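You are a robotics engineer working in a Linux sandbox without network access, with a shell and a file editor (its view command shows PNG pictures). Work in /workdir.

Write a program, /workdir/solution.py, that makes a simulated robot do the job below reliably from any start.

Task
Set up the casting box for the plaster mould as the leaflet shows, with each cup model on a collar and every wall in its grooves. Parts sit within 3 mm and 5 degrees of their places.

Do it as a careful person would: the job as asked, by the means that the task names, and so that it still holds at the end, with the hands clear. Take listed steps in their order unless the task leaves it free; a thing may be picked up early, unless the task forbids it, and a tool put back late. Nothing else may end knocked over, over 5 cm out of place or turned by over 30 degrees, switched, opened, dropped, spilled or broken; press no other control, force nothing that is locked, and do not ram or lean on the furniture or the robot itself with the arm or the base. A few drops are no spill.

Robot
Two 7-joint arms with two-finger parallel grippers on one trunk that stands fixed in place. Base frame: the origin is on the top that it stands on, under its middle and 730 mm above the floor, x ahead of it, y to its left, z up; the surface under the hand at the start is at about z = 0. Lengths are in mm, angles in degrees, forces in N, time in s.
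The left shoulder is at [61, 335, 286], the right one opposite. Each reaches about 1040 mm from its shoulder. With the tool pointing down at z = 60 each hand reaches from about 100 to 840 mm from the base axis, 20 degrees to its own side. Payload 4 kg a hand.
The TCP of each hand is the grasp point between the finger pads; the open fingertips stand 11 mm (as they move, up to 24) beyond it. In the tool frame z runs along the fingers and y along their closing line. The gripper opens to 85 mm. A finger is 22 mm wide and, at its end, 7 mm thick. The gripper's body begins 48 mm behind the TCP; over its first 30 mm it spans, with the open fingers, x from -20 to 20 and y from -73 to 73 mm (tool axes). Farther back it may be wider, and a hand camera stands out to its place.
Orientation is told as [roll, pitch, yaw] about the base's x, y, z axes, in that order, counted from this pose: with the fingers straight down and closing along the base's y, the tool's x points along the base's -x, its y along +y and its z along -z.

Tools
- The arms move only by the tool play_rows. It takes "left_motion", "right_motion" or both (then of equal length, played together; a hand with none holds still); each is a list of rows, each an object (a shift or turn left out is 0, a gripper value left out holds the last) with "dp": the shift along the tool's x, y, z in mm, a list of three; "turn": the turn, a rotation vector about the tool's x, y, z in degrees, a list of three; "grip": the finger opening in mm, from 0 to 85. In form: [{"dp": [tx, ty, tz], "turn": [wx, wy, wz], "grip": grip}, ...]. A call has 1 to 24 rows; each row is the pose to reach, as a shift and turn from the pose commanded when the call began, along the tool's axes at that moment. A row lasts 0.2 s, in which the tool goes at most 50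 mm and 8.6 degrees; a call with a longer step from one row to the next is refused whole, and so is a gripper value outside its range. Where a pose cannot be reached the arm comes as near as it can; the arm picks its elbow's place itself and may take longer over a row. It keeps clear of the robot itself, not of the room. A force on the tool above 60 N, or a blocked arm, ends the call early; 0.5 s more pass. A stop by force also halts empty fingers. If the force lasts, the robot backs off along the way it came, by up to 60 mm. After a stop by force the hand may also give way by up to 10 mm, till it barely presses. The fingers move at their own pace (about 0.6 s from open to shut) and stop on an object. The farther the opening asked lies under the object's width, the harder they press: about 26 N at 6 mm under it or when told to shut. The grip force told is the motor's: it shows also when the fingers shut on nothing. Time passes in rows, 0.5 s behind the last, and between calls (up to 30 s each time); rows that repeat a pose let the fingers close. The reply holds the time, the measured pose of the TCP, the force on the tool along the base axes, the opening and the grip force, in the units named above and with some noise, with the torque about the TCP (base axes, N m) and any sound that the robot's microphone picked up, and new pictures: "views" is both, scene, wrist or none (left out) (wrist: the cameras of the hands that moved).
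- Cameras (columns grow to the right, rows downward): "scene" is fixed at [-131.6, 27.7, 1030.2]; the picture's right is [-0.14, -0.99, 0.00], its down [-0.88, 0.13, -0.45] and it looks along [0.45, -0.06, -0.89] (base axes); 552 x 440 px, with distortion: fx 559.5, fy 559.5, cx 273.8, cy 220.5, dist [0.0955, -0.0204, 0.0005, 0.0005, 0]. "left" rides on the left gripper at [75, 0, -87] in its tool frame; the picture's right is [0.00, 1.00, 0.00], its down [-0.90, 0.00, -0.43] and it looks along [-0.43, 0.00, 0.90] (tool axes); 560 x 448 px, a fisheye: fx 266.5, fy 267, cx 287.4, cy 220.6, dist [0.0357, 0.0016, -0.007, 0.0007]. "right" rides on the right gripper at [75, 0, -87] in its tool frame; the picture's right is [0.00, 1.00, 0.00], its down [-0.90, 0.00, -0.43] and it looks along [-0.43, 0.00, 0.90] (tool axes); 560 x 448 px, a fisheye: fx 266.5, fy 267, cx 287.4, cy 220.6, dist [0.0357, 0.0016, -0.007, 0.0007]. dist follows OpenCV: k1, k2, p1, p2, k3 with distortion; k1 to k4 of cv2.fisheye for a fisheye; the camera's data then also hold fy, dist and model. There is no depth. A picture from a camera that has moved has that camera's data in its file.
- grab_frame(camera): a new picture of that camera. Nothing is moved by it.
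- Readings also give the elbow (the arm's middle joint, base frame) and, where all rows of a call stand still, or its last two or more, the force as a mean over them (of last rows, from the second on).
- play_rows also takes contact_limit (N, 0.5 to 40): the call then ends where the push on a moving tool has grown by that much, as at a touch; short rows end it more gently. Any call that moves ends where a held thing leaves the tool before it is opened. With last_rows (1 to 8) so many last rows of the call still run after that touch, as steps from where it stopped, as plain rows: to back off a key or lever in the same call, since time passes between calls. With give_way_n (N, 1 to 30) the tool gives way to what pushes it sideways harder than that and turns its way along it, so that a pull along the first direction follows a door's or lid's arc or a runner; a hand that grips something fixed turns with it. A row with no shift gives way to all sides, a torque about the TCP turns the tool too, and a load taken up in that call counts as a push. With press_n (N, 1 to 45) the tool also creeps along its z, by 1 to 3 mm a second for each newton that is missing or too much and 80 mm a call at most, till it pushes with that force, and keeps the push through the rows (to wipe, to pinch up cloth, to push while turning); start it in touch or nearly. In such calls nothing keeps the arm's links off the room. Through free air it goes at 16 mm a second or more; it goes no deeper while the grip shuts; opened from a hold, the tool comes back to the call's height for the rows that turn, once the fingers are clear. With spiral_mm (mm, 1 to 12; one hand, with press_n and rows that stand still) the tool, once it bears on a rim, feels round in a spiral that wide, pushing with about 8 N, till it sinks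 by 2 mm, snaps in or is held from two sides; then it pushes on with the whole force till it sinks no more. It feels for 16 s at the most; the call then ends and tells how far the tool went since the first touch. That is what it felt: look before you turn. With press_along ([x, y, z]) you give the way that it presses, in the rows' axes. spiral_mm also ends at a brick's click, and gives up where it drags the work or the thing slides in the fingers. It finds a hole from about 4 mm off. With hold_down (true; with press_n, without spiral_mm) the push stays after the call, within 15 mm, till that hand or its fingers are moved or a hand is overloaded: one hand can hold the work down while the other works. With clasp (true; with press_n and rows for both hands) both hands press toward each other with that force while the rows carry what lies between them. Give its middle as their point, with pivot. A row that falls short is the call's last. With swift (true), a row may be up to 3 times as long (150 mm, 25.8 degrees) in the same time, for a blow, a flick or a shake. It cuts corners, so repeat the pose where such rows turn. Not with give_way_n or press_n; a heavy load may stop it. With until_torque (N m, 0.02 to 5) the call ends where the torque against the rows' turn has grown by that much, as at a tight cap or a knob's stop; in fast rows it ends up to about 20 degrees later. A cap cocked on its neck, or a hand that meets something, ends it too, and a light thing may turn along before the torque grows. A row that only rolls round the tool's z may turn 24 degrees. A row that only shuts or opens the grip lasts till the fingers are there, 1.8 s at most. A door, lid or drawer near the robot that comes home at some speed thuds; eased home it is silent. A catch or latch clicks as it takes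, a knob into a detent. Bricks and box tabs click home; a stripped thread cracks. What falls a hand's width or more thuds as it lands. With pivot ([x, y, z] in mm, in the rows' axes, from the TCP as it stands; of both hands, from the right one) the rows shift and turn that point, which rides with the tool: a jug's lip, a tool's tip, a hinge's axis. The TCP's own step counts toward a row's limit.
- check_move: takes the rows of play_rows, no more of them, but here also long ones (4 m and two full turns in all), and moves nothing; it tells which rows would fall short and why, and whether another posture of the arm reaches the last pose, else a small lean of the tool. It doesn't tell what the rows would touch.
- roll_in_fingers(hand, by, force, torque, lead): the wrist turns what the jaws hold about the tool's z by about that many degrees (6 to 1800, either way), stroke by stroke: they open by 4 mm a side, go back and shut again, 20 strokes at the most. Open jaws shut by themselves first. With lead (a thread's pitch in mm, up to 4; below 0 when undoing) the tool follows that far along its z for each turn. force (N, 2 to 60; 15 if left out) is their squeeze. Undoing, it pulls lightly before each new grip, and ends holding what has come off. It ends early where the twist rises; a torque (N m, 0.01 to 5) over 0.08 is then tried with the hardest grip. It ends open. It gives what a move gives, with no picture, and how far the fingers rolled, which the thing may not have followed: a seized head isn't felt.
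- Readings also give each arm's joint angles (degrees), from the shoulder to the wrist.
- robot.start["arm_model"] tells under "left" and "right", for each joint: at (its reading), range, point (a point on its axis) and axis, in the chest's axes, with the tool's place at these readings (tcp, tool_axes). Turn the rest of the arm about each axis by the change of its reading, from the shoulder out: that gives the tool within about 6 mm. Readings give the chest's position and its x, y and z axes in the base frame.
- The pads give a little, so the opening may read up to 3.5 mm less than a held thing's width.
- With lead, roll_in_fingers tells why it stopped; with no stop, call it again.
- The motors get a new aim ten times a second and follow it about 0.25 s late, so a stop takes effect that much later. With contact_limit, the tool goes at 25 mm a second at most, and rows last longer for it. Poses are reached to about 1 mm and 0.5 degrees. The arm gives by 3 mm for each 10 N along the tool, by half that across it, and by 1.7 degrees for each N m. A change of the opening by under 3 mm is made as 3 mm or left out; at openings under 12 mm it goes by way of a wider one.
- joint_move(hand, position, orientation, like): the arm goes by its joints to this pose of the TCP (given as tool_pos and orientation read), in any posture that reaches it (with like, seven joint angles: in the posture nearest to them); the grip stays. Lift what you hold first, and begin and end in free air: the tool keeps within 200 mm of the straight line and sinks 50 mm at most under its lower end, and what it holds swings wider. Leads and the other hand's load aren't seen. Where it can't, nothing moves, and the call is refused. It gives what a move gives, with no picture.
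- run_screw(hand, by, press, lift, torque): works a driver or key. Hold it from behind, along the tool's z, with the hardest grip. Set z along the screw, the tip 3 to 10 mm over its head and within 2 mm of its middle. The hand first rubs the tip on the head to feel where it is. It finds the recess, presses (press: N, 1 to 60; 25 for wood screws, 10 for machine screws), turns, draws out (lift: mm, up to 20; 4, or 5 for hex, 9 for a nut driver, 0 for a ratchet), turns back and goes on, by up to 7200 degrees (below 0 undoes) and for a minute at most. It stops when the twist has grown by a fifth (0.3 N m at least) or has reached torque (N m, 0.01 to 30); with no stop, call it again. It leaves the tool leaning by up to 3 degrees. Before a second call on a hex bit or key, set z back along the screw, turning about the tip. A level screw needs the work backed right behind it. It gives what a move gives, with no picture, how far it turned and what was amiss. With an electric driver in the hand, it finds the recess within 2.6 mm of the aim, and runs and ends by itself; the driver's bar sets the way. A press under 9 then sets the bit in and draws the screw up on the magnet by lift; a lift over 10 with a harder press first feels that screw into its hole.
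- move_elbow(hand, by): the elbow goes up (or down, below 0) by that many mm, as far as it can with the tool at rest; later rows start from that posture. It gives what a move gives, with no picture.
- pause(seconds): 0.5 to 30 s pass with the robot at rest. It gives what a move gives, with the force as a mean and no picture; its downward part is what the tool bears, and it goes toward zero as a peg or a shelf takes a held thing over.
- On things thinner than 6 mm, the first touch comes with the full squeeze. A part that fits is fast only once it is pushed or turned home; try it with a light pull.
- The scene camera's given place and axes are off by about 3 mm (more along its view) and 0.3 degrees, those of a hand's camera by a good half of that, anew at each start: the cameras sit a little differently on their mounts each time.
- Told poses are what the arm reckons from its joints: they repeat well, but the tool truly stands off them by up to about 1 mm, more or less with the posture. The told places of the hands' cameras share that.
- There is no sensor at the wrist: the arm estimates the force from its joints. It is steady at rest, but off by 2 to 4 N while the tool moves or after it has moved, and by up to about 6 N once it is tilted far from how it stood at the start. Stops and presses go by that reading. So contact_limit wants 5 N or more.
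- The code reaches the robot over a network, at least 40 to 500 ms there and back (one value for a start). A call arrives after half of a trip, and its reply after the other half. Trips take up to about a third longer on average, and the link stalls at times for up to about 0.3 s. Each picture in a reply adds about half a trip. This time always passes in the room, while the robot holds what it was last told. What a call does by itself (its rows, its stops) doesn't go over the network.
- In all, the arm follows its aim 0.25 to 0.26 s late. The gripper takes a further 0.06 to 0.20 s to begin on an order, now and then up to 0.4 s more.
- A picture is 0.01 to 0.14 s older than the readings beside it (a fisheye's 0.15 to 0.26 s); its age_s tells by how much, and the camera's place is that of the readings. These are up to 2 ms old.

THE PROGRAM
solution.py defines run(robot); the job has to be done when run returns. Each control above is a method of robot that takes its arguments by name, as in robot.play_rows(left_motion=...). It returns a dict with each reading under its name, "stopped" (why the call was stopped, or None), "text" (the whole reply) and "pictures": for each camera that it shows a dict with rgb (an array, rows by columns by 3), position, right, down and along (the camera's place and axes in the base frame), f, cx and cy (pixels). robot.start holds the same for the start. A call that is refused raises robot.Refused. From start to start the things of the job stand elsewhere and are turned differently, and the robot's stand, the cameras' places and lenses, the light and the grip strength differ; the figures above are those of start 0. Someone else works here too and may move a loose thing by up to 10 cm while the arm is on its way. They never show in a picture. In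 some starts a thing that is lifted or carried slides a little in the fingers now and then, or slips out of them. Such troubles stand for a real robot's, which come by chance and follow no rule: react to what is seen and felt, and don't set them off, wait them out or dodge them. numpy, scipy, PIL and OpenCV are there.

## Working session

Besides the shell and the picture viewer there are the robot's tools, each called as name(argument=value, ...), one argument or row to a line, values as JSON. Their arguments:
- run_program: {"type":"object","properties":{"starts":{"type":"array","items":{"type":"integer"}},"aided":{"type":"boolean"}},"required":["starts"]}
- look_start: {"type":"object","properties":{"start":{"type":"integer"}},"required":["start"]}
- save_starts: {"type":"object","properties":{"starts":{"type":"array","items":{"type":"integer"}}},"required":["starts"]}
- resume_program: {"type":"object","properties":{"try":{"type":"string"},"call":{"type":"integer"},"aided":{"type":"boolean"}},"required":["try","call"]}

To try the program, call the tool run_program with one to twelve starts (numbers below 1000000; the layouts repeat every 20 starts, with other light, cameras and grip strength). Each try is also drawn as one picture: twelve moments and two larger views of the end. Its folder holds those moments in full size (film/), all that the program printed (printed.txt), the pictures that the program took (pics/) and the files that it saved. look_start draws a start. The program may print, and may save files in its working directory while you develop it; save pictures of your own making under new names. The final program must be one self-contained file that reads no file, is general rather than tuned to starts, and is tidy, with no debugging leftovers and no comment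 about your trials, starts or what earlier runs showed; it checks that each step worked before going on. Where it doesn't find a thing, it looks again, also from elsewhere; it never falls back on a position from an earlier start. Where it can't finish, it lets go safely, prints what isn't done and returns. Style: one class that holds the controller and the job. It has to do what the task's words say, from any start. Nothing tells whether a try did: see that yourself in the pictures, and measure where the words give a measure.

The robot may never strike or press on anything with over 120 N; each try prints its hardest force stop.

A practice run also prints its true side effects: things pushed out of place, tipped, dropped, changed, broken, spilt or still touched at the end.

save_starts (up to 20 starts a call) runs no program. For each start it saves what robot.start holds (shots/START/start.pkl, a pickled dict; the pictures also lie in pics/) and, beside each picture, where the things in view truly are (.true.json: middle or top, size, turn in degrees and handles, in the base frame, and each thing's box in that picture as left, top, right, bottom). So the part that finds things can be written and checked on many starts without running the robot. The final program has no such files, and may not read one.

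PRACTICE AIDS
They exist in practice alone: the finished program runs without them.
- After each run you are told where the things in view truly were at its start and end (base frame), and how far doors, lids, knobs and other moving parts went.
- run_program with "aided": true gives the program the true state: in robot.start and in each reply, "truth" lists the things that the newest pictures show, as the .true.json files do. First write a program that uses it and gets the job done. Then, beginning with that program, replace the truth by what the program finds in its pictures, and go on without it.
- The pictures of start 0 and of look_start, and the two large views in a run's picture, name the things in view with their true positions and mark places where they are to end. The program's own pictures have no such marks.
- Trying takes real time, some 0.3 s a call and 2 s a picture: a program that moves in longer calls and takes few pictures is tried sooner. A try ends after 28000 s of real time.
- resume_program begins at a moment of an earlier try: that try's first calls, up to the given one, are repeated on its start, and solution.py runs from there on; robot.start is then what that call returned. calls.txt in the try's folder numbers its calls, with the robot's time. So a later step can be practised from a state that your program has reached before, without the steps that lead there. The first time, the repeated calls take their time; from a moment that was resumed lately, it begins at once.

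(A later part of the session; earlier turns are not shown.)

```bash
cd /workdir && cat src/g_job.py | sed -n 360,700p
```

```text
                    best = (effort, place, heading) if effort < best[0] else best
        return best

    def plan(self, parts, places):
        """Chooses one of the parts for these places, the hand and the grasp; None if none will do."""
        options = [(reluctance(hand, part, way) + 10 * (hand in self.parked), part, hand, way) for part in parts
                   for way in GRASPS[part.kind].ways for hand in HANDS]
        best, seats = Record(cost=np.inf), {}
        for cost, part, hand, way in sorted(options, key=lambda option: option[0]):
            key = (part.kind, hand, way.style)
            if cost + seats.get(key, 0) < best.cost - 3:
                cost += self.effort(hand, part.pose @ way.tool, GRASPS[part.kind].width + 16,
                                    carry(way.grip, SHAPES[part.kind].skin), best.cost - cost, True)
                if cost < best.cost - 3:
                    if key not in seats:
                        seats[key] = self.best_seat(hand, part.kind, way.grip, places)[0]
                    if cost + seats[key] < best.cost:
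                        best = Record(cost=cost + seats[key], part=part, hand=hand, way=way)
        return best if best.cost < np.inf else None

    # ------------------------------------------------------------ one part

    def check_surroundings(self, view, spot):
        """Makes sure that the loose parts round a spot still stand where they did."""
        for part in self.loose(self.places):
            if np.linalg.norm(part.pose[:3, 3] - spot) < 220:
                found = self.refit(part, [view], 3)
                if found and found.count > 60 and found.support < DOUBTFUL:
                    DEBUG("other", part.kind, part.pose[:3, 3], round(found.support, 2), found.count)
                    raise RuntimeError(f"a {part.kind} is not where it was")

    def check_part(self, part, views):
        """Fits the part to the newest picture and then to all of them, and makes sure that it hasn't moved."""
        before = part.pose
        for some, search in ((views[-1:], 8), (views, 3)):
            found = self.refit(part, some, search)
            DEBUG("part", *([step_between(part.pose, found.pose), round(found.support, 2), found.count] if found else []))
            if found and found.support > DOUBTFUL:
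                part.pose = aligned(part.kind, found.pose, before)
            elif found or some is views:
                raise RuntimeError(f"the {part.kind} is not where it was")
        step = step_between(before, part.pose)
        if np.linalg.norm(step[:3]) > 6 or np.linalg.norm(step[3:]) > 8:
            raise RuntimeError(f"the {part.kind} has moved")

    def pick(self, plan):
        """Closes in on a part, fitting it anew on the way, grips it and lifts it."""
        hand, part, grasp, width = plan.hand, plan.part, plan.way.tool, GRASPS[plan.part.kind].width
        NOTE("approach " + part.kind)
        self.take_turn(hand)
        self.tried.append((hand, part.pose @ grasp))
        above, *onward = self.stations(part.pose @ grasp, width + 16, carry(plan.way.grip, SHAPES[part.kind].skin))
        self.travel(hand, above, onward)
        self.rehearse(hand, onward, width + 16)
        views = [self.look(hand)]
        self.check_surroundings(views[0], part.pose[:3, 3])
        self.slide(hand, part.pose @ grasp @ shift(z=-STANDOFF), grip=width + 16, look=True)
        views.append(self.view(hand))
        self.check_part(part, views)
        self.slide(hand, part.pose @ grasp @ shift(z=5 - STANDOFF), 3)
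        if not self.slide(hand, part.pose @ grasp, 5, contact_limit=10, look=True):
            raise RuntimeError(f"the fingers met something at the {part.kind}")
        views.append(self.view(hand))
        self.check_part(part, views)
        if np.linalg.norm(step_between(self.tool(hand), part.pose @ grasp)[:3]) > 1.5:
            self.slide(hand, part.pose @ grasp, 3)
        grip = inverse(self.tool(hand)) @ part.pose
        NOTE("grip " + part.kind)
        self.slide(hand, self.aims[hand], grip=width - 12)
        DEBUG("grip", step_between(inverse(grasp), grip), self.opening(hand))
        if not self.is_holding(hand, part.kind):
            self.slide(hand, self.aims[hand], grip=width + 16)
            raise RuntimeError(f"the fingers missed the {part.kind}")
        self.forget(part)
        self.held = Record(kind=part.kind, hand=hand, grip=squared(grip, plan.way.grip), pads=plan.way.pads,
                           origin=part.pose, droop=0.0)
        self.slide(hand, shift(z=25) @ self.aims[hand], 8)
        self.rise(hand)

    def track_held(self, view):
        """Fits the held part to the picture, since it may slide and tip between the pads.

        A wall shows its edge alone, so its grip is changed only where it has plainly moved.
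        """
        held, sights = self.held, [sight(view, self.blockers(), view.tool)]
        guesses = product((0, 10, 20, 30, -10), ((2, 0.5, 4, 0.1, 0.5, 0.1), (3, 1, 6, 3, 5, 0.1)))
        near, *others = (fit(SHAPES[held.kind], held.grip @ shift(z=-slid), sights, spread, (3, 0, 6, 0, 0, 0),
                             held.pads) for slid, spread in guesses)
        far, is_wall = max(others, key=lambda found: found.support), "wall" in held.kind
        found = far if far.support > near.support + (0.2 if is_wall else 0.1) else near
        DEBUG("held", step_between(held.grip @ held.pads, found.pose @ held.pads), round(near.support, 2), round(far.support, 2))
        if found.support > CONVINCING and (found is far or not is_wall):
            held.grip = found.pose

    def height_over(self, seat):
        return step_between(seat, self.tool(self.held.hand) @ self.held.grip)[2]

    def thread(self, mouth):
        """Dips the held wall into the mouths of its grooves, one end after the other, and tells whether that went well.

        Each of the dips tells how far out and how high the first end is, and how far the second end rises above it.
        """
        held, hand = self.held, self.held.hand
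        length = np.ptp(SHAPES[held.kind].edges[:, 0])
        for end in (1, -1):
            path = [mouth @ shift(end * (length / 2 + out), 0, high) @ turn(y=end * np.degrees(rise / length)) @
                    shift(-end * length / 2) @ inverse(held.grip) for out, high, rise in DIPS]
            if (clearances(carry(path[0], self.body(hand)), self.fixtures(), 10).min() > 8 and
                    follow(self.arms[hand], self.angles(hand), path, self.room())):
                return all(self.slide(hand, pose, 3, contact_limit=8) for pose in path)
        return False

    def lower(self, seat, entry):
        """Lowers the held part along the axis of a seat, and tells whether it got there.

        Where a chamfer pushes the hand aside, the way down goes on from there. A wall that rides on a post is hardly
        felt: it tips between the pads until it jams halfway down.
        """
        held, is_wall = self.held, "wall" in self.held.kind
        self.slide(held.hand, seat @ shift(z=entry + 12) @ inverse(held.grip), 3)
        height = entry - 5 if is_wall and self.thread(seat @ shift(z=entry)) else entry + 4
        start = seat @ shift(z=height) @ inverse(held.grip)
        self.slide(held.hand, start, 3)
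        for _ in range(3):
            drops = [*np.arange(1.5, min(7.5, height), 1.5),
                     *np.linspace(min(7.5, height), height + 1.5, int(min(17, height / 2.5)) + 2)]
            self.play(held.hand, [shift(*-drop * seat[:3, 2]) @ start for drop in drops], contact_limit=8)
            DEBUG("lower", step_between(seat, self.tool(held.hand) @ held.grip), self.state["stopped"], self.state[f"{held.hand}_wrist_force"])
            if not 2.0 < self.height_over(seat) < min(height, entry) - 1.0:
                break
            start, height = shift(*(self.tool(held.hand) - start)[:3, 3]) @ start, self.height_over(seat)
        if is_wall and UNSEEN_SLIDE < self.height_over(seat) < entry - 15:
            held.droop = self.height_over(seat)
            raise RuntimeError(f"the {held.kind} has tipped in the fingers")
        if self.height_over(seat) > 2.0:
            self.track_held(self.look(held.hand))
        return self.height_over(seat) < (UNSEEN_SLIDE if is_wall else 2.5)

    def insert(self, places):
        """Sets the held part into the best of the places."""
        held = self.held
        hand = held.hand
        NOTE("carry " + held.kind)
        self.track_held(self.look(hand))
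        _, place, heading = self.best_seat(hand, held.kind, held.grip, places)
        if place is None:
            raise RuntimeError(f"the {held.kind} can't be set in as it is held")

        def seat():
            return self.base @ seat_of(place) @ turn(z=heading)

        def hover():
            return seat() @ shift(z=place.entry + HOVER) @ inverse(held.grip)

        onward = self.stations(seat() @ inverse(held.grip), self.opening(hand) + 10, self.body(hand))[2::-1]
        self.travel(hand, self.raised(hover(), self.body(hand)), onward)
        self.rehearse(hand, onward, self.opening(hand))
        self.track_held(self.look(hand))
        aside = 0.0
        for steps in (0, 1, -1, 2, -2):
            NOTE("hover " + held.kind)
            self.slide(hand, hover(), look=True)
            view = self.view(hand)
            self.track_held(view)
            hidden = solids_of(held.kind, view.tool @ held.grip)
            if not self.track_base([view], hidden):
                raise RuntimeError("the base is not where it was")
            for post in place.posts:
                self.inspect(post, [(view, self.base)], hidden)
            NOTE("lower " + held.kind)
            if self.lower(seat() @ shift(*steps * aside * held.pads[:3, 0]), place.entry):
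                return self.release(place, heading)
            tipped = step_between(seat() @ held.pads, self.tool(hand) @ held.grip @ held.pads)[4]
            aside = aside or np.copysign(2.5 if "wall" in held.kind else 1.0, tipped)
            climb = place.entry + HOVER - self.height_over(seat())
            self.slide(hand, shift(*climb * seat()[:3, 2]) @ self.aims[hand], 8)
        raise RuntimeError(f"the {held.kind} doesn't go home")

    def let_go(self):
        """Opens the fingers, and draws the hand back from the part that it has set down."""
        held, hand = self.held, self.held.hand
        part, self.held = Record(kind=held.kind, pose=self.tool(hand) @ held.grip, seat=None), None
        self.parts.append(part)
        self.slide(hand, self.aims[hand], grip=GRASPS[held.kind].width + 10)
        self.slide(hand, self.aims[hand] @ shift(z=-STANDOFF), 15)
        return part

    def release(self, place, heading):
        """Lets go of a part that has gone home, and looks whether it sits in its place."""
        NOTE("release " + place.kind)
        hand, part = self.held.hand, self.let_go()
        place.part, part.seat = part, seat_of(place) @ turn(z=heading)
        part.pose = self.base @ part.seat
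        self.slide(hand, self.aims[hand], grip=85, look=True)
        view = self.view(hand)
        if not self.track_base([view]) or self.inspect(place, [(view, self.base)]) != "home":
            self.check_box()

    def put_back(self):
        """Sets the held part down on its origin, where it has to be found anew."""
        NOTE("put back")
        hand, goal = self.held.hand, self.held.origin @ inverse(self.held.grip)
        above = shift(z=35 + self.held.droop) @ goal
        if np.linalg.norm((goal - self.aims[hand])[:2, 3]) > 10 or self.aims[hand][2, 3] > above[2, 3]:
            self.travel(hand, self.raised(goal, self.body(hand)), [goal])
            self.slide(hand, above)
        for _ in range(3):
            self.slide(hand, shift(z=-3) @ goal, 2.5, contact_limit=8)
            if self.tool(hand)[2, 3] < goal[2, 3] + 5:
                break
        self.forget(self.let_go())

    def set_down(self):
        """Lowers the held part where it is, until it bears on something, and lets go of it."""
        hand = self.held.hand
        lowest = carry(self.aims[hand], self.body(hand))[:, 2].min()
        self.slide(hand, shift(z=-lowest) @ self.aims[hand], 4, contact_limit=8)
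        self.let_go()

    def regrip(self, kind):
        """Picks up a part that can't be set in from where it lies, so that it is put back upright on a clear spot."""
        spots = [] if "wall" in kind else clear_spots(self.board, self.blockers() + self.bays)
        stands = [make_place(kind, inverse(self.base) @ spot, 0, range(0, 360, 45)) for spot in spots]
        plan = self.plan(self.loose(stands), stands)
        if plan is None:
            raise RuntimeError(f"no {kind} is to be had")
        self.pick(plan)
        self.track_held(self.look(plan.hand))
        _, stand, heading = self.best_seat(plan.hand, kind, self.held.grip, stands)
        if stand:
            self.held.origin = self.base @ stand.seat @ turn(z=heading)
        raise RuntimeError(f"the {kind} has to be gripped anew")

    def inspect(self, place, looks, hidden=()):
        """What (view, pose of the base) pairs show of a place: that it is hidden, empty, or its part askew or home."""
        sights = [sight(view, self.blockers(place.part) + list(hidden), base) for view, base in looks]
        found = fit(SHAPES[place.kind], place.seat, sights, (2, 2, 1, 0.5, 0.5, 2),
                    (2, 2, 12 * (len(looks) > 1), 0, 0, 0))
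        DEBUG("seat", place.kind, step_between(place.seat, found.pose), round(found.support, 2), found.count)
        if found.count < 40:
            return "hidden"
        if found.support < DOUBTFUL or not (place.part or found.support > CONVINCING and
                                            has_tint(place.kind, found.pose, sights)):
            return "empty"
        place.seen = found.pose
        distance, angle = misfit(place, found.pose)
        return "home" if distance < 4 and angle < 5 else "askew"

    def check_box(self):
        """Looks at the box from two sides, and takes note of which parts are in their places."""
        NOTE("check")
        looks = []
        for yaw in (90, -90):
            view = self.look_at(self.base[:3, 3], yaw)
            if not self.track_base([view]):
                raise RuntimeError("the base is not where it was")
            looks.append((view, self.base))
        for place in [place for place in self.places if place.part] + self.open_places():
            if place.part or place.kind in self.missing():
                state = self.inspect(place, looks)
                if state == "home" and not place.part:
                    place.part = Record(kind=place.kind, pose=self.base @ place.seat, seat=place.seat)
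                    self.parts.append(place.part)
                elif state in ("empty", "askew") and place.part:
                    DEBUG("WRONG", place.kind, state)
                    self.forget(place.part)
                if state == "askew":
                    self.parts.append(Record(kind=place.kind, pose=self.base @ place.seen, seat=None))

    # ------------------------------------------------------------ the whole job

    def open_places(self):
        """The open places of the first step that isn't done."""
        return next(filter(None, ([place for place in step if place.part is None] for step in self.steps)), [])

    def next_places(self):
        """The places to choose from. Posts go in from the side where the board bears the base."""
        places = self.open_places()
        if places[0].kind == "post":
            return [min(places, key=lambda place: board_edge(self.board, (self.base @ place.seat)[:2, 3])[0])]
        return places

    def build(self):
        """Sets in the parts that are left, step by step."""
        if self.base is None:
            self.survey()
        while step := self.open_places():
            places = self.next_places()
            plan = self.plan([part for part in self.loose(places) if not has_fallen(part.pose)], places)
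            if plan is None:
                self.regrip(places[0].kind)
            DEBUG(plan.part.kind, plan.hand, plan.part.pose[:3, 3], plan.way.style, round(180 - tilt_of(plan.part.pose @ plan.way.tool)), "cost", round(plan.cost), self.state["time"])
            self.pick(plan)
            self.insert(places)
            if all(place.part for place in step):
                self.check_box()

    def free_hand(self):
        """Puts back what the hand holds, or else draws the empty hand back from where it works."""
        if self.held:
            self.put_back()
        elif self.aims[self.active][2, 3] < SAFE_HEIGHT:
            self.slide(self.active, self.aims[self.active] @ shift(z=-30), 10)

    def recover(self):
        """Frees the hand, and looks anew at where it was."""
        NOTE("recover")
        spots = [self.held.origin[:3, 3]] if self.held else []
        spots.append(self.aims[self.active][:3, 3])
        self.free_hand()
        if self.base is not None:
            self.search(spots)
        elif self.board is None:
            for hand in HANDS:
                self.slide(hand, shift(x=-15) @ self.aims[hand] @ turn(z=15))

    def attempt(self, action, *arguments):
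        try:
            action(*arguments)
            return True
        except (RuntimeError, self.robot.Refused) as error:
            print(f"Setback: {error}.")
            return False

    def run(self):
        """Builds the box, taking it up again after each setback, and ends with the hands empty and clear."""
        setbacks, done = Counter(), self.attempt(self.build)
        while not done and max(setbacks.values(), default=0) < MOST_SETBACKS:
            setbacks[sum(place.part is None for place in self.places)] += 1
            done = self.attempt(self.recover) and self.attempt(self.build)
        if not self.attempt(self.free_hand) and self.held:
            self.attempt(self.set_down)
        for hand in HANDS * (self.board is not None):
            self.attempt(self.park, hand)
        left = [place.kind for place in self.places if place.part is None]
        print("All parts are in their places." if done else f"Not done: {', '.join(left) or 'the last check'}.")


def run(robot):
    CastingBoxJob(robot).run()
```

```bash
cd /workdir && cat src/d_search.py src/f_plan.py
```

```text
# ---------------------------------------------------------------- searching the table

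CELL = 2.0
GRID = np.stack(np.meshgrid(np.arange(30, 600, CELL), np.arange(-640, 640, CELL), indexing="ij"), -1)
CERTAIN = 0.7
CONVINCING = 0.5
DOUBTFUL = 0.4


def open_field(view):
    """The part of a picture that the hand's own jaws leave free."""
    field = np.ones(view.size[::-1], np.float32)
    for body in hand_shape(round(view.opening)).jaws:
        pixels = project(view, carry(view.tool, skin(body, 10.0)))[0]
        cv2.fillConvexPoly(field, cv2.convexHull(pixels.round().astype(np.int32)), 0.0)
    return cv2.erode(field, np.ones((11, 11), np.uint8))


def level_map(view, z):
    """A picture laid flat on the level z: its edges as doubled angles, its tints, and how well it sees each cell."""
    if view.field is None:
        view.field = open_field(view)
    points = np.dstack([GRID, np.full(GRID.shape[:2], z)])
    pixels, seen = project(view, points)
    rays = camera_of(view)[:3, 3] - points
    sharpness = (rays[..., 2] / np.linalg.norm(rays, axis=2)) ** 4
    channels = cv2.GaussianBlur(sample(cv2.GaussianBlur(view.channels, (0, 0), 0.8), pixels), (0, 0), 0.6)
    dx, dy = np.gradient(channels, axis=(0, 1))
    xx, xy, yy = (dx * dx).sum(axis=2), (dx * dy).sum(axis=2), (dy * dy).sum(axis=2)
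    edges = np.dstack([xx - yy, 2 * xy]) / (xx + yy + (1.0 + 0.025 * channels[..., 0]) ** 2)[..., None]
    return edges, sample(view.tints, pixels), (seen * sample(view.field, pixels) * sharpness).astype(np.float32)


def edge_map(views, z, form):
    """The edges on the level z that border on a shape's tint, as the mean over the views."""
    total, weight = 0.0, 0.03
    for view in views:
        edges, tints, clarity = level_map(view, z)
        likeness = np.exp(-((tints - form.tint) ** 2).sum(axis=2) / form.leeway ** 2).astype(np.float32)
        total = total + edges * (cv2.dilate(likeness, np.ones((5, 5), np.uint8)) * clarity)[..., None]
        weight = weight + clarity
    return total / weight[..., None]


def stencil(samples, half):
    """Samples of level edges, drawn as the doubled angles of their normals."""
    layers = np.zeros((2 * half + 1, 2 * half + 1, 2), np.float32)
    doubled = -np.column_stack([samples[:, 3] ** 2 - samples[:, 4] ** 2, 2 * samples[:, 3] * samples[:, 4]])
    cells = samples[:, :2] / CELL + half
    for corner in product((0, 1), repeat=2):
        index = np.floor(cells).astype(int) + corner
        np.add.at(layers, tuple(index.T), doubled * (1 - np.abs(cells - index)).prod(axis=1)[:, None])
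    return layers


def proposals(form, rest, views, floor, allowed, count, headings=None):
    """The poses of a rest on a floor, in the allowed cells, at which the views best show its girth."""
    girth = rest.girth
    half = int(np.linalg.norm(girth[:, :2], axis=1).max() / CELL) + 2
    maps = {z: edge_map(views, floor + z, form) for z in np.unique(girth[:, 2])}
    if headings is None:
        headings = np.arange(0, rest.period or 1, np.degrees(1.8 / half))
    scores, yaws = np.zeros(GRID.shape[:2]), np.zeros(GRID.shape[:2])
    for heading in headings:
        samples = np.hstack([carry(turn(z=heading), girth[:, :3]), carry(turn(z=heading), girth[:, 3:])])
        stencils = {z: stencil(samples[girth[:, 2] == z], half) for z in maps}
        score = sum(cv2.filter2D(maps[z][..., k], -1, stencils[z][..., k], borderType=cv2.BORDER_CONSTANT)
                    for z in maps for k in (0, 1)) * allowed / len(samples)
        yaws[score > scores] = heading
        scores = np.maximum(scores, score)
    poses = []
    while len(poses) < count and scores.max() > 0.08:
        cell = np.unravel_index(scores.argmax(), scores.shape)
        poses.append(shift(*GRID[cell], floor) @ turn(z=yaws[cell]) @ rest.pose)
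        scores[np.linalg.norm(GRID - GRID[cell], axis=2) < 20] = 0
    return poses


def find_board(views):
    form = SHAPES["board"]
    for pose in proposals(form, form.upright, views, 0.0, True, 1, np.arange(81, 99.1, 0.75)):
        return pose
    raise RuntimeError("the board is not to be seen")


def board_edge(board, points):
    """How far points lie beyond the board's nearest edge, and the way out over that edge."""
    local = (points - board[:2, 3]) @ board[:2, :2]
    beyond = np.abs(local) - (BOARD.length / 2, BOARD.width / 2)
    nearest = beyond == beyond.max(axis=-1, keepdims=True)
    return beyond.max(axis=-1), unit(nearest * np.sign(local)) @ board[:2, :2].T


def has_fallen(pose):
    return tilt_of(pose) > 45


def stances(kind, pose, board):
    """The ways in which a part may stand about there, each with how loosely it is to be fitted."""
    level, loose = (4, 4, 0.3, 0.1, 0.1, 3), (4, 4, 4, 4, 4, 1)
    if kind == "post":
        return [(pose @ turn(z=yaw), loose if has_fallen(pose) else level) for yaw in (0, 90, 180, 270)]
    if SHAPES[kind].period:
        return [(pose, {"base": (4, 4, 1, 1, 1, 3), "tie bar": level}.get(kind, (4, 4, 0.3, 1, 0.1, 3)))]
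    if has_fallen(pose):
        return [(pose, loose)]
    if pose[2, 3] > BOARD.top + 10:
        return [(pose, (4, 4, 2, 2, 2, 1))]
    (x, y), radius = pose[:2, 3], np.abs(SHAPES[kind].edges[:, 0]).max()
    beyond, outward = board_edge(board, pose[:2, 3])
    found = [(shift(x, y, z), level) for z, borne in ((BOARD.top, beyond < 6), (0, beyond > radius - 8)) if borne]
    if -12 < beyond < radius + 6:
        slope = BOARD.top / (radius + np.clip(beyond, 2, radius))
        heading = turn(z=np.degrees(np.arctan2(outward[1], outward[0])))
        found.append((shift(x, y, radius * slope) @ heading @ turn(y=np.degrees(np.arcsin(slope))), (5, 5, 1, 2, 4, 1)))
    return found


def aligned(kind, pose, like):
    """The pose, for a round or fallen part turned about its axis to the heading of the other one."""
    return pose if SHAPES[kind].period and not has_fallen(pose) else pose @ turn(z=yaw_of(inverse(pose) @ like))


def sights_of(kind, pose, views, blockers):
    """The sights of the views that have a part near their middle, the nearest first."""
    middle = carry(pose, SHAPES[kind].middle)
    near = [view for view in views if project(view, middle)[1]]
    near.sort(key=lambda view: np.linalg.norm(camera_of(view)[:3, 3] - middle))
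    return [sight(view, blockers) for view in near[:4]]


def identify(kind, guesses, views, blockers, search):
    """The best fit from the (pose, spread) guesses; None where the views don't show that place.

    Glare and reflections change a tint, so a wrong one doesn't count against an outline that is certain.
    """
    sights = sights_of(kind, guesses[0][0], views, blockers)
    if not sights:
        return None
    fits = [fit(SHAPES[kind], pose, sights, spread, np.r_[search * (np.abs(pose[2, :3]) < 0.7), 0, 0, 0])
            for pose, spread in guesses]
    best = max(fits, key=lambda found: found.support)
    best.tinted = has_tint(kind, best.pose, sights)
    if not best.tinted and best.support < CERTAIN:
        best.support = 0.0
    return best if best.count >= 30 else None


def free_cells(blockers):
    """The cells that lie clear of the (pose, solid) blockers."""
    free = np.ones(GRID.shape[:2], np.uint8)
    for pose, body in blockers:
        cells = (carry(pose, body.corners)[:, :2] - GRID[0, 0]) / CELL
        cv2.fillConvexPoly(free, cv2.convexHull(cells[:, ::-1].round().astype(np.int32)), 0)
    return cv2.erode(free, np.ones((3, 3), np.uint8)) > 0


def clear_spots(board, blockers):
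    """Upright poses on the board with room for a hand all round."""
    free = free_cells(blockers) & (board_edge(board, GRID)[0] < 0)
    room = CELL * cv2.distanceTransform(free.astype(np.uint8), cv2.DIST_L2, 3)
    return [shift(x, y, BOARD.top) for x, y in GRID[::20, ::20][room[::20, ::20] > 45]]


def discover(kind, count, views, board, blockers, fallen=False):
    """The good fits of a kind of part, upright or fallen, that the views show beside the blockers; the best first."""
    form, beyond, is_wall = SHAPES[kind], board_edge(board, GRID)[0], "wall" in kind
    allowed = free_cells(blockers) & (GRID[..., 0] < board[0, 3] + BOARD.width / 2)
    floors = [(BOARD.top + HOLDER.floor * is_wall, beyond < 15)]
    if kind != "base" and not is_wall:
        floors.append((0.0, beyond >= 15))
    rest, needed = (form.fallen, CERTAIN) if fallen else (form.upright, CONVINCING)
    fits = [identify(kind, stances(kind, pose, board), views, blockers, 6) for floor, cells in floors if rest
            for pose in proposals(form, rest, views, floor, allowed & cells, count + (8 if is_wall else 3))]
    return sorted((found for found in fits if found and found.tinted and found.support > needed),
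                  key=lambda found: -found.support)


def stained_end_first(base, views):
    """The base's ends differ by their plaster stains alone; its x is taken to point to the more stained pin."""
    rings = [np.vstack([circle(radius, BASE.top, 40, side * BASE.pin_x)[:, :3] for radius in (16, 22, 28)])
             for side in (-1, 1)]
    points = carry(base, np.vstack(rings))
    paleness = np.ones(len(points))
    for view, _, blockers in sights_of("base", base, views, []):
        pixels, seen = project(view, points)
        seen &= unblocked(view, points, blockers, 2)
        paleness[seen] = np.minimum(paleness, sample(view.tints, pixels[None])[0, :, 0])[seen]
    rear, front = np.minimum(paleness, 0).reshape(2, -1).mean(axis=1)
    DEBUG("stains", rear, front)
    return base if front > rear else base @ turn(z=180)


# ---------------------------------------------------------------- grips and places

def grasps(width, low, headings, leans, offsets=(0,), rolls=(0,)):
    """Ways to hold a part, the plainest first, with the fingertips so low on it.

    Each has the tool's pose in the part's frame and the part's grip in the tool's frame. The hand leans in the plane
    of its pads; where it also rolls across that plane, the shutting pads turn the part along.
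    """
    found = []
    for lean, offset, heading, roll in product(leans, offsets, headings, rolls):
        slant, lift = np.sin(np.radians(lean)), (width / 2 + 10) * abs(np.sin(np.radians(roll)))
        pads = turn(z=heading) @ shift(offset, 0, low + 8)
        tool = shift(-8 * slant, 0, 11 * abs(slant) - 8 + lift) @ turn(y=lean) @ TOOL_DOWN @ shift(z=-fingertip(width))
        found.append(Record(tool=pads @ shift(z=-4) @ turn(x=roll) @ shift(z=4) @ tool, grip=inverse(pads @ tool),
                            pads=pads, cost=0.7 * abs(lean) + 0.7 * abs(offset) + 3 * abs(roll),
                            style=(lean, offset, heading * (len(headings) <= 4))))
    return Record(width=width, ways=sorted(found, key=lambda way: way.cost))


ALL_ROUND = range(0, 360, 15)
LEANS = (0, 15, -15, 25, -25, 35, -35, 45, -45)
STEEP_LEANS = LEANS + (55, -55, 65, -65, 72)
OFFSETS = (0, 15, -15, 30, -30)
GRASPS = {"collar": grasps(56, 3, ALL_ROUND, STEEP_LEANS), "red cup": grasps(48, 5, ALL_ROUND, STEEP_LEANS),
          "grey cup": grasps(48, 5, ALL_ROUND, STEEP_LEANS),
          "post": grasps(26, 64, (0, 90, 180, 270), STEEP_LEANS, (0, 4, -4)),
          "long wall": grasps(6, 54, (0, 180), LEANS, OFFSETS), "short wall": grasps(6, 54, (0, 180), LEANS, OFFSETS),
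          "tie bar": grasps(16, 2.5, (0, 180), LEANS, OFFSETS, (0, 6, -6, 12, -12))}


def reluctance(hand, part, way):
    """What speaks against a grasp at first sight: its own cost, a reach across, and a slant to get at a fallen part."""
    across = np.clip(-0.25 * SIDES[hand] * part.pose[1, 3], 0, 35)
    slant = max(0, tilt_of(way.tool) - tilt_of(part.pose @ way.tool))
    return way.cost + across + 1.5 * slant * has_fallen(part.pose)


def make_place(kind, seat, entry, headings, posts=()):
    """Entry is the height above its seat at which a part first meets the box; posts are the corners that it spans."""
    return Record(kind=kind, seat=seat, entry=entry, headings=headings, posts=posts, part=None, seen=seat)


def make_places():
    """The places on the base, step by step as the leaflet has them."""
    x, y, collar_top, post_top = BASE.socket_x, BASE.socket_y, BASE.top + COLLAR.height, BASE.floor + POST.height
    corners = [make_place("post", shift(a * x, b * y, BASE.floor) @ turn(z=yaw), BASE.top - BASE.floor, (0,))
               for a, b, yaw in ((-1, -1, 0), (1, -1, 90), (1, 1, 180), (-1, 1, 270))]
    sides = [(shift(y=-y), corners[:2]), (shift(y=y), corners[2:])]
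    ends = [(shift(x=x) @ turn(z=90), corners[1:3]), (shift(x=-x) @ turn(z=90), corners[::3])]
    pins = [shift(a * BASE.pin_x) for a in (-1, 1)]
    collars = [make_place("collar", pin @ shift(z=BASE.top), BASE.pin_top - BASE.top, ALL_ROUND) for pin in pins]
    cups = [make_place(kind, pin @ shift(z=collar_top), BASE.pin_top - collar_top, ALL_ROUND)
            for kind, pin in zip(("red cup", "grey cup"), pins)]
    walls = [[make_place(kind, seat @ shift(z=BASE.top), post_top - BASE.top, (0, 180), posts) for seat, posts in spans]
             for kind, spans in (("long wall", sides), ("short wall", ends))]
    bars = [make_place("tie bar", shift(np.sign(seat[0, 3]) * -POST.pin, 0, post_top) @ seat,
                       POST.pin_top - POST.height, (0, 180), posts) for seat, posts in ends]
    return [collars, cups, corners, *walls, bars]


def seat_of(place):
    """A place's seat on the base, moved along with the tops of its posts as they were last seen to stand."""
    if not place.posts:
        return place.seat
    top = (0, 0, POST.height)
    due, seen = (np.array([carry(inverse(place.seat) @ pose, top) for pose in poses]) for poses in
                 ([post.seat for post in place.posts], [post.seen for post in place.posts]))
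    x, y, _ = (seen - due).mean(axis=0)
    return place.seat @ shift(x, y) @ turn(z=np.degrees(np.diff(seen[:, 1] - due[:, 1])[0] / np.diff(due[:, 0])[0]))


def misfit(place, seat):
    """By how many mm and degrees a part's seat on the base is off its place."""
    form, relative = SHAPES[place.kind], inverse(place.seat) @ seat
    angle = min(np.linalg.norm(rotation_of(relative @ turn(z=heading))) for heading in place.headings)
    return np.linalg.norm(carry(relative, form.middle) - form.middle), angle if form.period else tilt_of(relative)


def squared(grip, planned):
    """A part's pose in the tool frame once the pads have shut on it: they centre it and turn it to their faces."""
    x, _, z, _, pitch, _ = step_between(np.eye(4), grip @ inverse(planned))
    return shift(x, 0, z) @ turn(y=pitch) @ planned
```

```bash
cd /workdir && cat src/b_shapes.py src/c_vision.py
```

```text
# ---------------------------------------------------------------- the parts and the hand

BOARD = Record(length=840.0, width=300.0, top=12.0)
BASE = Record(length=250.0, width=174.0, top=20.0, floor=9.0, socket=27.3, socket_x=97.4, socket_y=59.5,
              pin_x=41.0, pin_radius=4.85, pin_top=48.0)
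COLLAR = Record(radius=28.0, height=14.0, hole=5.3)
POST = Record(half=13.0, height=97.0, chamfer=2.0, groove=5.0, groove_depth=7.0, pin=-2.0, pin_radius=4.0,
              pin_top=111.0)
WALL = Record(long=182.0, short=106.0, thickness=6.0, height=84.0)
HOLDER = Record(floor=12.0, bay=((-62, 62), (-30, 30), (-12, 21)))
BAR = Record(hole_x=62.0, hole=4.5, end=11.5, height=13.0, half=8.0)
RED_PROFILE = ((23.9, 0), (23.8, 16), (23.2, 24), (21.8, 32), (19.4, 40), (15.5, 47), (13.1, 48), (12.3, 51))
GREY_PROFILE = ((24, 0), (23.8, 16), (23.3, 22), (20.8, 28), (17.8, 33), (12.3, 36), (9, 37), (8.9, 40))


def line(start, end, spacing):
    """Samples of a straight edge, as rows of place and direction; its very ends are left out."""
    start, end = np.array(start, float), np.array(end, float)
    length = np.linalg.norm(end - start)
    trim = min(1.5, length / 3) / length
    shares = np.linspace(trim, 1 - trim, max(2, round(length / spacing)))[:, None]
    return np.hstack([start + shares * (end - start), np.tile((end - start) / length, (len(shares), 1))])


def loop(corners, z, spacing):
    return np.vstack([line((*a, z), (*b, z), spacing) for a, b in zip(corners, corners[1:] + corners[:1])])


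def rectangle(half_x, half_y, x=0.0, y=0.0):
    return [(x - half_x, y - half_y), (x + half_x, y - half_y), (x + half_x, y + half_y), (x - half_x, y + half_y)]


def circle(radius, z, count, x=0.0, y=0.0):
    angles = np.linspace(0, 2 * np.pi, count, endpoint=False)
    cos, sin = np.cos(angles), np.sin(angles)
    return np.column_stack([x + radius * cos, y + radius * sin, z + 0 * cos, -sin, cos, 0 * cos])


def uprights(corners, low, high, spacing):
    return np.vstack([line((*corner, low), (*corner, high), spacing) for corner in corners])


def flank(profile, spacing, x=0.0, y=0.0):
    """Samples of a turned surface, as rows of axis x, axis y, radius, height and the normal's two parts."""
    rows = []
    for (r0, z0), (r1, z1) in zip(profile, profile[1:]):
        length = np.hypot(r1 - r0, z1 - z0)
        count = max(1, round(length / spacing))
        rows += [(x, y, r0 + share * (r1 - r0), z0 + share * (z1 - z0), (z1 - z0) / length, (r0 - r1) / length)
                 for share in (np.arange(count) + 0.5) / count]
    return np.array(rows)


def shape(solids, edges, tint, period, flanks=(), girth=None, fallen=None, handicap=0.0):
    """A part's model.

    The tint is the logarithm of red over green and of green over blue. The part looks alike, or nearly, when it is
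    turned by the period; 0 stands for a round one. The girth is its outline from above, where its edges don't give it.
    Upright and fallen are its rests: poses on the origin, each with its girth and period. The handicap is taken off
    the support of an outline so plain that other things bear out much of it.
    """
    edges, middle = np.vstack(edges), solids[0].middle
    surface = np.vstack([skin(body, max(5.0, body.radius / 20)) for body in solids])
    upright = Record(pose=np.eye(4), girth=edges if girth is None else np.vstack(girth), period=period)
    return Record(solids=solids, edges=edges, flanks=np.vstack([np.zeros((0, 6)), *flanks]), skin=surface,
                  middle=middle, core=middle + 0.65 * (surface[::1 + len(surface) // 150] - middle),
                  tint=np.array(tint), leeway=0.21 + 0.2 * np.hypot(*tint), period=period, upright=upright,
                  fallen=fallen, handicap=handicap)


def on_its_side(profile, level):
    """The rest of a part that has fallen over, and whose outline then shows on this level."""
    radius, half = profile[0][0], profile[-1][1] / 2
    corners = [(z - half, side * r) for side in (1, -1) for r, z in profile[::side]]
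    return Record(pose=shift(-half, 0, radius) @ turn(y=90), girth=loop(corners, level, 2), period=360)


def board_shape():
    x, y = BOARD.length / 2, BOARD.width / 2
    return shape([box((-x, x), (-y, y), (0, BOARD.top))], [loop(rectangle(x, y), BOARD.top, 6)], (0.08, 0.17), 180)


def base_shape():
    x, y = BASE.length / 2, BASE.width / 2
    pin = ((BASE.pin_radius, BASE.top), (BASE.pin_radius, BASE.pin_top))
    top = [loop(rectangle(x, y), BASE.top, 3)]
    top += [loop(rectangle(BASE.socket / 2, BASE.socket / 2, a * BASE.socket_x, b * BASE.socket_y), BASE.top, 4)
            for a, b in product((-1, 1), repeat=2)]
    pins = [circle(BASE.pin_radius, BASE.pin_top - 1, 12, a * BASE.pin_x) for a in (-1, 1)]
    return shape([box((-x, x), (-y, y), (0, BASE.top))] + [revolved(pin, a * BASE.pin_x) for a in (-1, 1)],
                 [*top, *pins, loop(rectangle(x, y), 0, 8)], (-0.28, -0.05), 180,
                 [flank(pin, 4, a * BASE.pin_x) for a in (-1, 1)], top)


def collar_shape():
    profile = ((COLLAR.radius, 0), (COLLAR.radius, COLLAR.height))
    rims = [circle(radius, z, count) for z in (COLLAR.height, 0) for radius, count in
            ((COLLAR.radius, 72), (COLLAR.hole, 20))]
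    return shape([revolved(profile)], rims, (0.11, 0.75), 0, [flank(profile, 3)], rims[:3])


def cup_shape(profile, tint):
    foot, top = circle(*profile[0], 60), circle(*profile[-1], 36)
    return shape([revolved(profile)], [foot, top], tint, 0, [flank(profile, 1.5)], [foot, circle(*profile[2], 60)],
                 on_its_side(profile, profile[0][0]))


def post_shape():
    """The grooves lie in the faces toward +x and +y."""
    h, g, d = POST.half, POST.groove, POST.half - POST.groove_depth
    top = [(-h, -h), (h, -h), (h, -g), (d, -g), (d, g), (h, g), (h, h), (g, h), (g, d), (-g, d), (-g, h), (-h, h)]
    pin = ((POST.pin_radius, POST.height), (POST.pin_radius, POST.pin_top))
    edges = [loop(top, POST.height, 1.5), loop(rectangle(h, h), POST.chamfer, 1.5),
             uprights(rectangle(h, h), POST.chamfer, POST.height, 4),
             circle(POST.pin_radius, POST.pin_top - 0.7, 12, POST.pin, POST.pin)]
    return shape([box((-h, h), (-h, h), (0, POST.height)), revolved(pin, POST.pin, POST.pin)], edges, (-0.02, -0.02),
                 90, [flank(pin, 3, POST.pin, POST.pin)], [loop(rectangle(h, h), z, 2) for z in (0, POST.height)],
                 on_its_side(((h, 0), (h, POST.height)), 2 * h))


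def wall_shape(length, handicap):
    x, y = length / 2, WALL.thickness / 2
    top = [loop(rectangle(x, y), WALL.height, 3)]
    top += [line((a * x, -y, WALL.height), (a * x, y, WALL.height), 0.6) for a in (-1, 1)]
    ends = [uprights(rectangle(x, y), 20, WALL.height, 4)] + [line((a * x, -y, 0), (a * x, y, 0), 1) for a in (-1, 1)]
    return shape([box((-x, x), (-y, y), (0, WALL.height))], top + ends, (-0.03, -0.04), 180, girth=top,
                 handicap=handicap)


def bar_shape():
    end = ((BAR.end, 0), (BAR.end, BAR.height))
    x = BAR.hole_x - np.sqrt(BAR.end ** 2 - BAR.half ** 2)
    edges = [line((-x, y, z), (x, y, z), 3) for y in (-BAR.half, BAR.half) for z in (0, BAR.height)]
    for side in (-BAR.hole_x, BAR.hole_x):
        rims = np.vstack([circle(BAR.end, z, 36, side) for z in (0, BAR.height)])
        edges += [rims[np.abs(rims[:, 0]) > x + 1], circle(BAR.hole, BAR.height, 20, side)]
    solids = [box((-x, x), (-BAR.half, BAR.half), (0, BAR.height))]
    return shape(solids + [revolved(end, side) for side in (-BAR.hole_x, BAR.hole_x)], edges, (0.77, 0.13), 180)


SHAPES = {"board": board_shape(), "base": base_shape(), "collar": collar_shape(),
          "red cup": cup_shape(RED_PROFILE, (0.45, 0.26)), "grey cup": cup_shape(GREY_PROFILE, (-0.03, -0.07)),
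          "post": post_shape(), "long wall": wall_shape(WALL.long, 0.1), "short wall": wall_shape(WALL.short, 0.18),
          "tie bar": bar_shape()}


def solids_of(kind, pose):
    return [(pose, body) for body in SHAPES[kind].solids]


def assembly(parts):
    """The base and the parts that are seated on it, as one shape."""
    base, seated = SHAPES["base"], [(SHAPES[part.kind], part.seat) for part in parts if part.seat is not None]
    edges = [np.hstack([carry(seat, form.edges[:, :3]), form.edges[:, 3:] @ seat[:3, :3].T]) for form, seat in seated]
    solids = [solid(carry(seat, body.corners)) for form, seat in seated for body in form.solids]
    return Record(edges=np.vstack([base.edges, *edges]), solids=base.solids + solids, flanks=base.flanks, handicap=0.0)


def fingertip(opening):
    """How far the fingertips stand beyond the TCP; they swing on links."""
    return 11.0 + 0.95 * (np.sqrt(57.15 ** 2 - (opening / 2 - 4.9) ** 2) - 43.0)


@lru_cache(maxsize=None)
def hand_shape(opening):
    """The hand in the tool frame. Its camera sees the solids called jaws."""
    g, tip = opening / 2, fingertip(opening)
    elbow = (62.0 + 0.07 * (85 - opening), -87.0 + 0.27 * (85 - opening))
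    outer = [(g + 3, tip - 39), (g + 14, tip - 38), (g + 33, tip - 49), (g + 33, tip - 57), (elbow[0] + 7, elbow[1]),
             (elbow[0], elbow[1] - 8), (30, -92)]
    inner = [(g + 1, tip - 46), (g + 16, tip - 46), (21, -80), (5, -80)]
    jaws = [box((-20, 20), (-24, 24), (-102, -50)), box((-20, 20), (-38, 38), (-102, -60))]
    for side in (-1, 1):
        jaws += [box((-11, 11), (side * g, side * (g + 7)), (tip - 40, tip)),
                 box((-9, 9), (side * (g + 6), side * (g + 14)), (tip - 42, tip - 7)),
                 solid([(x, side * y, z) for y, z in outer for x in (-14, 14)]),
                 solid([(x, side * y, z) for y, z in inner for x in (-20, 20)])]
    body = [revolved(((39, -100), (42, -250))), box((58, 94), (-16, 16), (-116, -84)),
            box((30, 62), (-6, 6), (-128, -100)), box((-59, -35), (-22, 22), (-122, -84)),
            box((30, 80), (-48, 48), (-170, -140))]
    return Record(jaws=jaws, skin=np.vstack([skin(b, 6.0) for b in jaws] + [skin(b, 12.0) for b in body]))


def pads_shape(opening):
    """The edges of the wide open finger pads that the hand's camera sees best, in the tool frame."""
    g, edges = opening / 2 + 0.4, []
    for side in (-1, 1):
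        inner, outer = side * g, side * (g + 6.5)
        edges += [line((-7, inner, 11.9), (7, inner, 11.9), 1), line((-11.4, inner, -24), (-11.4, inner, 4), 1.5),
                  line((9.7, inner, 9.85), (9.7, outer, 9.85), 0.5), line((10.7, outer, -2), (10.7, outer, 8), 1)]
    return Record(solids=[], edges=np.vstack(edges), flanks=np.zeros((0, 6)))

# ---------------------------------------------------------------- pictures

CHANNELS = np.array([[0.33, 0.34, 0.33], [1.0, -1.0, 0.0], [0.5, 0.5, -1.0]], np.float32)
FIELD = np.radians(59.0)


def told_camera(picture):
    pose = shift(*picture["position"])
    u, _, vt = np.linalg.svd(np.column_stack([picture["right"], picture["down"], picture["along"]]))
    pose[:3, :3] = u @ vt
    return pose


def make_view(picture, tool, opening, mount):
    """A hand camera's picture. The mount is the camera's pose in the tool frame, and is shared by its views.

    The gripper's body, at the bottom of the picture, serves as the grey that tints are counted from.
    """
    rgb = np.asarray(picture["rgb"], np.float32)
    tints = -np.diff(np.log(cv2.GaussianBlur(rgb, (0, 0), 1.0) + 6.0), axis=2)
    rows, columns = rgb.shape[:2]
    grey = np.median(tints[rows * 9 // 10:, columns * 2 // 5:columns * 3 // 5], axis=(0, 1))
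    return Record(tool=tool, opening=opening, mount=mount, channels=rgb @ CHANNELS.T, tints=tints - grey,
                  size=np.array([columns, rows]), focal=np.array([picture["f"], picture["fy"]]),
                  centre=np.array([picture["cx"], picture["cy"]]), lens=np.asarray(picture["dist"], float)[:4],
                  field=None)


def camera_of(view):
    return view.tool @ view.mount


def project(view, points):
    """The pixels of points in a fisheye picture, and which of them lie in its field."""
    local = carry(inverse(camera_of(view)), points)
    across = np.hypot(local[..., 0], local[..., 1]) + 1e-9
    angle = np.arctan2(across, local[..., 2])
    radius = angle * np.polyval([*view.lens[::-1], 1.0], angle ** 2)
    pixels = local[..., :2] * (radius / across)[..., None] * view.focal + view.centre
    return pixels, (angle < FIELD) & (pixels > 3).all(axis=-1) & (pixels < view.size - 4).all(axis=-1)


def sample(image, pixels):
    pixels = pixels.astype(np.float32)
    return cv2.remap(image, pixels[..., 0], pixels[..., 1], cv2.INTER_LINEAR, borderMode=cv2.BORDER_REPLICATE)


def unblocked(view, points, blockers, margin):
    """Which points are not hidden by the (pose, solid) blockers."""
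    eye = camera_of(view)[:3, 3]
    free = np.ones(len(points), bool)
    rays = unit(points - eye)
    for pose, body in blockers:
        toward = carry(pose, body.middle) - eye
        near = free & (np.linalg.norm(np.cross(rays, toward), axis=1) < body.radius + abs(margin))
        if near.any():
            back = inverse(pose)
            free[near] = ~crosses(body, carry(back, points[near]), carry(back, eye), margin)
    return free


def sight(view, blockers=(), frame=np.eye(4)):
    """A view, the frame that a part is fixed in while it is taken, and what may hide the part."""
    return view, frame, [(view.tool, body) for body in hand_shape(round(view.opening)).jaws] + list(blockers)


def outline(form, eye):
    """Points on a shape's edges and contours as seen from the eye, and their directions across them."""
    points = form.edges[:, :3]
    across = unit(np.cross(form.edges[:, 3:], points - eye))
    x, y, radius, z, outward, upward = form.flanks.T
    distance = np.hypot(eye[0] - x, eye[1] - y) + 1e-9
    cos = (outward * radius - upward * (eye[2] - z)) / (outward * distance + 1e-9)
    seen = np.abs(cos) < 0.98
    for side in (-1, 1):
        angle = np.arctan2(eye[1] - y, eye[0] - x) + side * np.arccos(np.clip(cos, -1, 1))
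        c, s = np.cos(angle), np.sin(angle)
        points = np.vstack([points, np.column_stack([x + radius * c, y + radius * s, z])[seen]])
        across = np.vstack([across, np.column_stack([outward * c, outward * s, upward])[seen]])
    return points, across


def find_edges(view, form, pose, blockers, reach):
    """Looks across each visible piece of a shape's outline, up to reach pixels, for steps of colour.

    Gives the outline's points, how their pixels move across the outline per mm, and the offsets and weights of the
    three best steps at each.
    """
    eye = camera_of(view)[:3, 3]
    points, across = outline(form, carry(inverse(pose), eye))
    points, across = carry(pose, points), across @ pose[:3, :3].T
    seen = project(view, points)[1]
    seen[seen] = unblocked(view, points[seen], [(pose, body) for body in form.solids], -0.35)
    seen[seen] = unblocked(view, points[seen], blockers, 1.5)
    points, across = points[seen], across[seen]
    if not len(points):
        return Record(points=points, slopes=points, offsets=points, weights=points)
    pixels = project(view, points)[0]
    along = unit(project(view, points + 0.1 * np.cross(across, unit(points - eye)))[0] - pixels)
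    normal = np.column_stack([-along[:, 1], along[:, 0]])
    slopes = across * ((project(view, points + 0.1 * across)[0] - pixels) * normal).sum(axis=1)[:, None] / 0.1
    steps = np.arange(-reach - 2, reach + 2.1, 0.5)
    track = pixels[:, None] + steps[None, :, None] * normal[:, None]
    colours = sum(sample(view.channels, track + side * along[:, None]) for side in (-1, 0, 1)) / 3
    change = np.linalg.norm(gaussian_filter1d(colours, 1.6, axis=1, order=1, mode="nearest"), axis=2) * 2
    before, here, after = change[:, :-2], change[:, 1:-1], change[:, 2:]
    peak = (here > before) & (here >= after) & (np.abs(steps[1:-1]) <= reach)
    offsets = steps[1:-1] + 0.25 * (before - after) / np.minimum(before - 2 * here + after, -1e-6)
    faint = 1.0 + 0.02 * colours[:, 1:-1, 0]
    weights = peak * here ** 2 / (here ** 2 + faint ** 2) * np.sqrt(here / (here.max(axis=1, keepdims=True) + 1e-6))
    best = np.argsort(-weights, axis=1)[:, :3]
    return Record(points=points, slopes=slopes, offsets=np.take_along_axis(offsets, best, 1),
                  weights=np.take_along_axis(weights, best, 1))


def steps_of(found):
    return np.vstack([edges.offsets for edges in found]), np.vstack([edges.weights for edges in found])


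def jacobian(edges, frame):
    """How the edges move in the picture when their points are nudged along the axes of a frame."""
    slopes = edges.slopes @ frame[:3, :3]
    return np.hstack([slopes, np.radians(np.cross(carry(inverse(frame), edges.points), slopes))])


def matches(offsets, weights, predicted, tolerance):
    """For each point the step that agrees best with its predicted offset, and how well it does."""
    agreement = weights * np.exp(-0.5 * ((offsets - predicted[..., None]) / tolerance) ** 2)
    best = agreement.argmax(axis=-1)[..., None]
    chosen = np.take_along_axis(np.broadcast_to(offsets, agreement.shape), best, -1)
    return chosen[..., 0], np.take_along_axis(agreement, best, -1)[..., 0]


def solve(rows, offsets, weights, step, prior, spread, tolerances):
    """Robust least squares for the step that takes the edges to the steps of colour, held by a prior."""
    stiffness = np.diag(1.0 / np.asarray(spread, float) ** 2)
    for tolerance in tolerances:
        for _ in range(3):
            chosen, trust = matches(offsets, weights, rows @ step, tolerance)
            weighted = rows.T * trust / max(1.0, tolerance ** 2)
            step = np.linalg.solve(weighted @ rows + stiffness, weighted @ chosen + stiffness @ prior)
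    return step


def best_on_grid(rows, offsets, weights, search):
    """Of a grid of steps, as wide as the search, the one that the most edges agree with."""
    some = slice(None, None, 1 + len(rows) // 300)
    counts = np.minimum(6, np.ceil(search * np.percentile(np.abs(rows), 90, axis=0) / 2.0)).astype(int)
    steps = np.array(list(product(*[np.arange(-n, n + 1) * wide / max(n, 1) for wide, n in zip(search, counts)])))
    return steps[matches(offsets[some], weights[some], steps @ rows[some].T, 1.8)[1].sum(axis=1).argmax()]


def descend(form, guess, sights, spread, search, pivot):
    """Takes a guess to the best step on a grid, and from there to the nearest edges in the pictures."""
    pose, body = guess, form.solids[0]
    scale = max(view.focal[0] / np.linalg.norm(carry(frame @ guess, body.middle) - camera_of(view)[:3, 3])
                for view, frame, _ in sights)
    widest = 1.2 * scale * (search[:3].max() + np.radians(search[3:].max()) * body.radius)
    for stage, tolerances in enumerate(((2.5, 1.8, 1.2), (1.5, 1.0, 0.8), (0.8, 0.7))):
        reach = (4 + min(28, round(widest)), 4, 3)[stage]
        found = [find_edges(view, form, frame @ pose, blockers, reach) for view, frame, blockers in sights]
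        rows = np.vstack([jacobian(edges, frame @ pose @ pivot) for edges, (_, frame, _) in zip(found, sights)])
        offsets, weights = steps_of(found)
        if len(rows) < 12:
            return Record(pose=guess, support=0.0, count=len(rows))
        step = best_on_grid(rows, offsets, weights, search) if stage == 0 else np.zeros(6)
        step = solve(rows, offsets, weights, step, step_between(pose @ pivot, guess @ pivot), spread, tolerances)
        pose = nudged(pose @ pivot, step) @ inverse(pivot)
    support = matches(offsets, weights, rows @ step, 1.0)[1].mean() - form.handicap
    return Record(pose=pose, support=support, count=len(rows))


def fit(form, guess, sights, spread, search, pivot=np.eye(4)):
    """Fits a shape to pictures, and tells how much of its visible outline the pictures bear out.

    Spread and search are shifts and turns along the axes of the pivot, a frame on the part: how far the guess may be
    off, and how far to try. A fit close to the guess wins unless a farther one is clearly better.
    """
    near, far = (descend(form, guess, sights, spread, wide * np.array(search, float), pivot) for wide in (0, 1))
    return far if far.support > near.support + 0.03 else near


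def has_tint(kind, pose, sights):
    """Whether the pictures show a part's own tint in its middle, or nothing of that."""
    form, tints = SHAPES[kind], []
    for view, frame, blockers in sights:
        points = carry(frame @ pose, form.core)
        pixels, seen = project(view, points)
        seen[seen] = unblocked(view, points[seen], blockers, 1.5)
        tints.append(sample(view.tints, pixels[None])[0, seen])
    tints = np.vstack(tints)
    return not len(tints) or np.linalg.norm(np.median(tints, axis=0) - form.tint) < 1.25 * form.leeway


def locate_camera(views):
    """Corrects the place of the views' shared mount by where they show the wide open finger pads."""
    mount, told = views[0].mount, views[0].mount.copy()
    for stage, tolerances in enumerate(((2, 1.5), (1.5, 1), (1, 0.8))):
        found = [find_edges(view, pads_shape(view.opening), view.tool, [], 4 if stage else 14) for view in views]
        rows = np.vstack([-jacobian(edges, camera_of(view)) for edges, view in zip(found, views)])
        offsets, weights = steps_of(found)
        step = np.zeros(6) if stage else best_on_grid(rows, offsets, weights, np.array([5, 5, 6, 0, 0, 0]))
        mount[:] = nudged(mount, solve(rows, offsets, weights, step, step_between(mount, told),
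                                       (2, 2, 2, 0.03, 0.03, 0.08), tolerances))


def aim_camera(views, guess):
    """Turns the views' shared mount until they agree on the pose of the base, with the pads kept where they show."""
    mount, before, base = views[0].mount, views[0].mount.copy(), guess
    for stage, tolerances in enumerate(((3, 2), (1.5, 1), (1, 0.8))):
        near = [find_edges(view, pads_shape(view.opening), view.tool, [], 4) for view in views]
        far = [find_edges(view, SHAPES["base"], base, sight(view)[2], 4 if stage else 7) for view in views]
        rows = np.vstack([np.hstack([-jacobian(edges, camera_of(view)), on_base * jacobian(edges, base)])
                          for on_base, found in enumerate((near, far)) for edges, view in zip(found, views)])
        prior = np.r_[step_between(mount, before), step_between(base, guess)]
        step = solve(rows, *steps_of(near + far), np.zeros(12), prior,
                     (2, 2, 2, 0.12, 0.12, 0.12, 4, 4, 1, 0.3, 0.3, 2), tolerances)
        mount[:], base = nudged(mount, step[:6]), nudged(base, step[6:])
```

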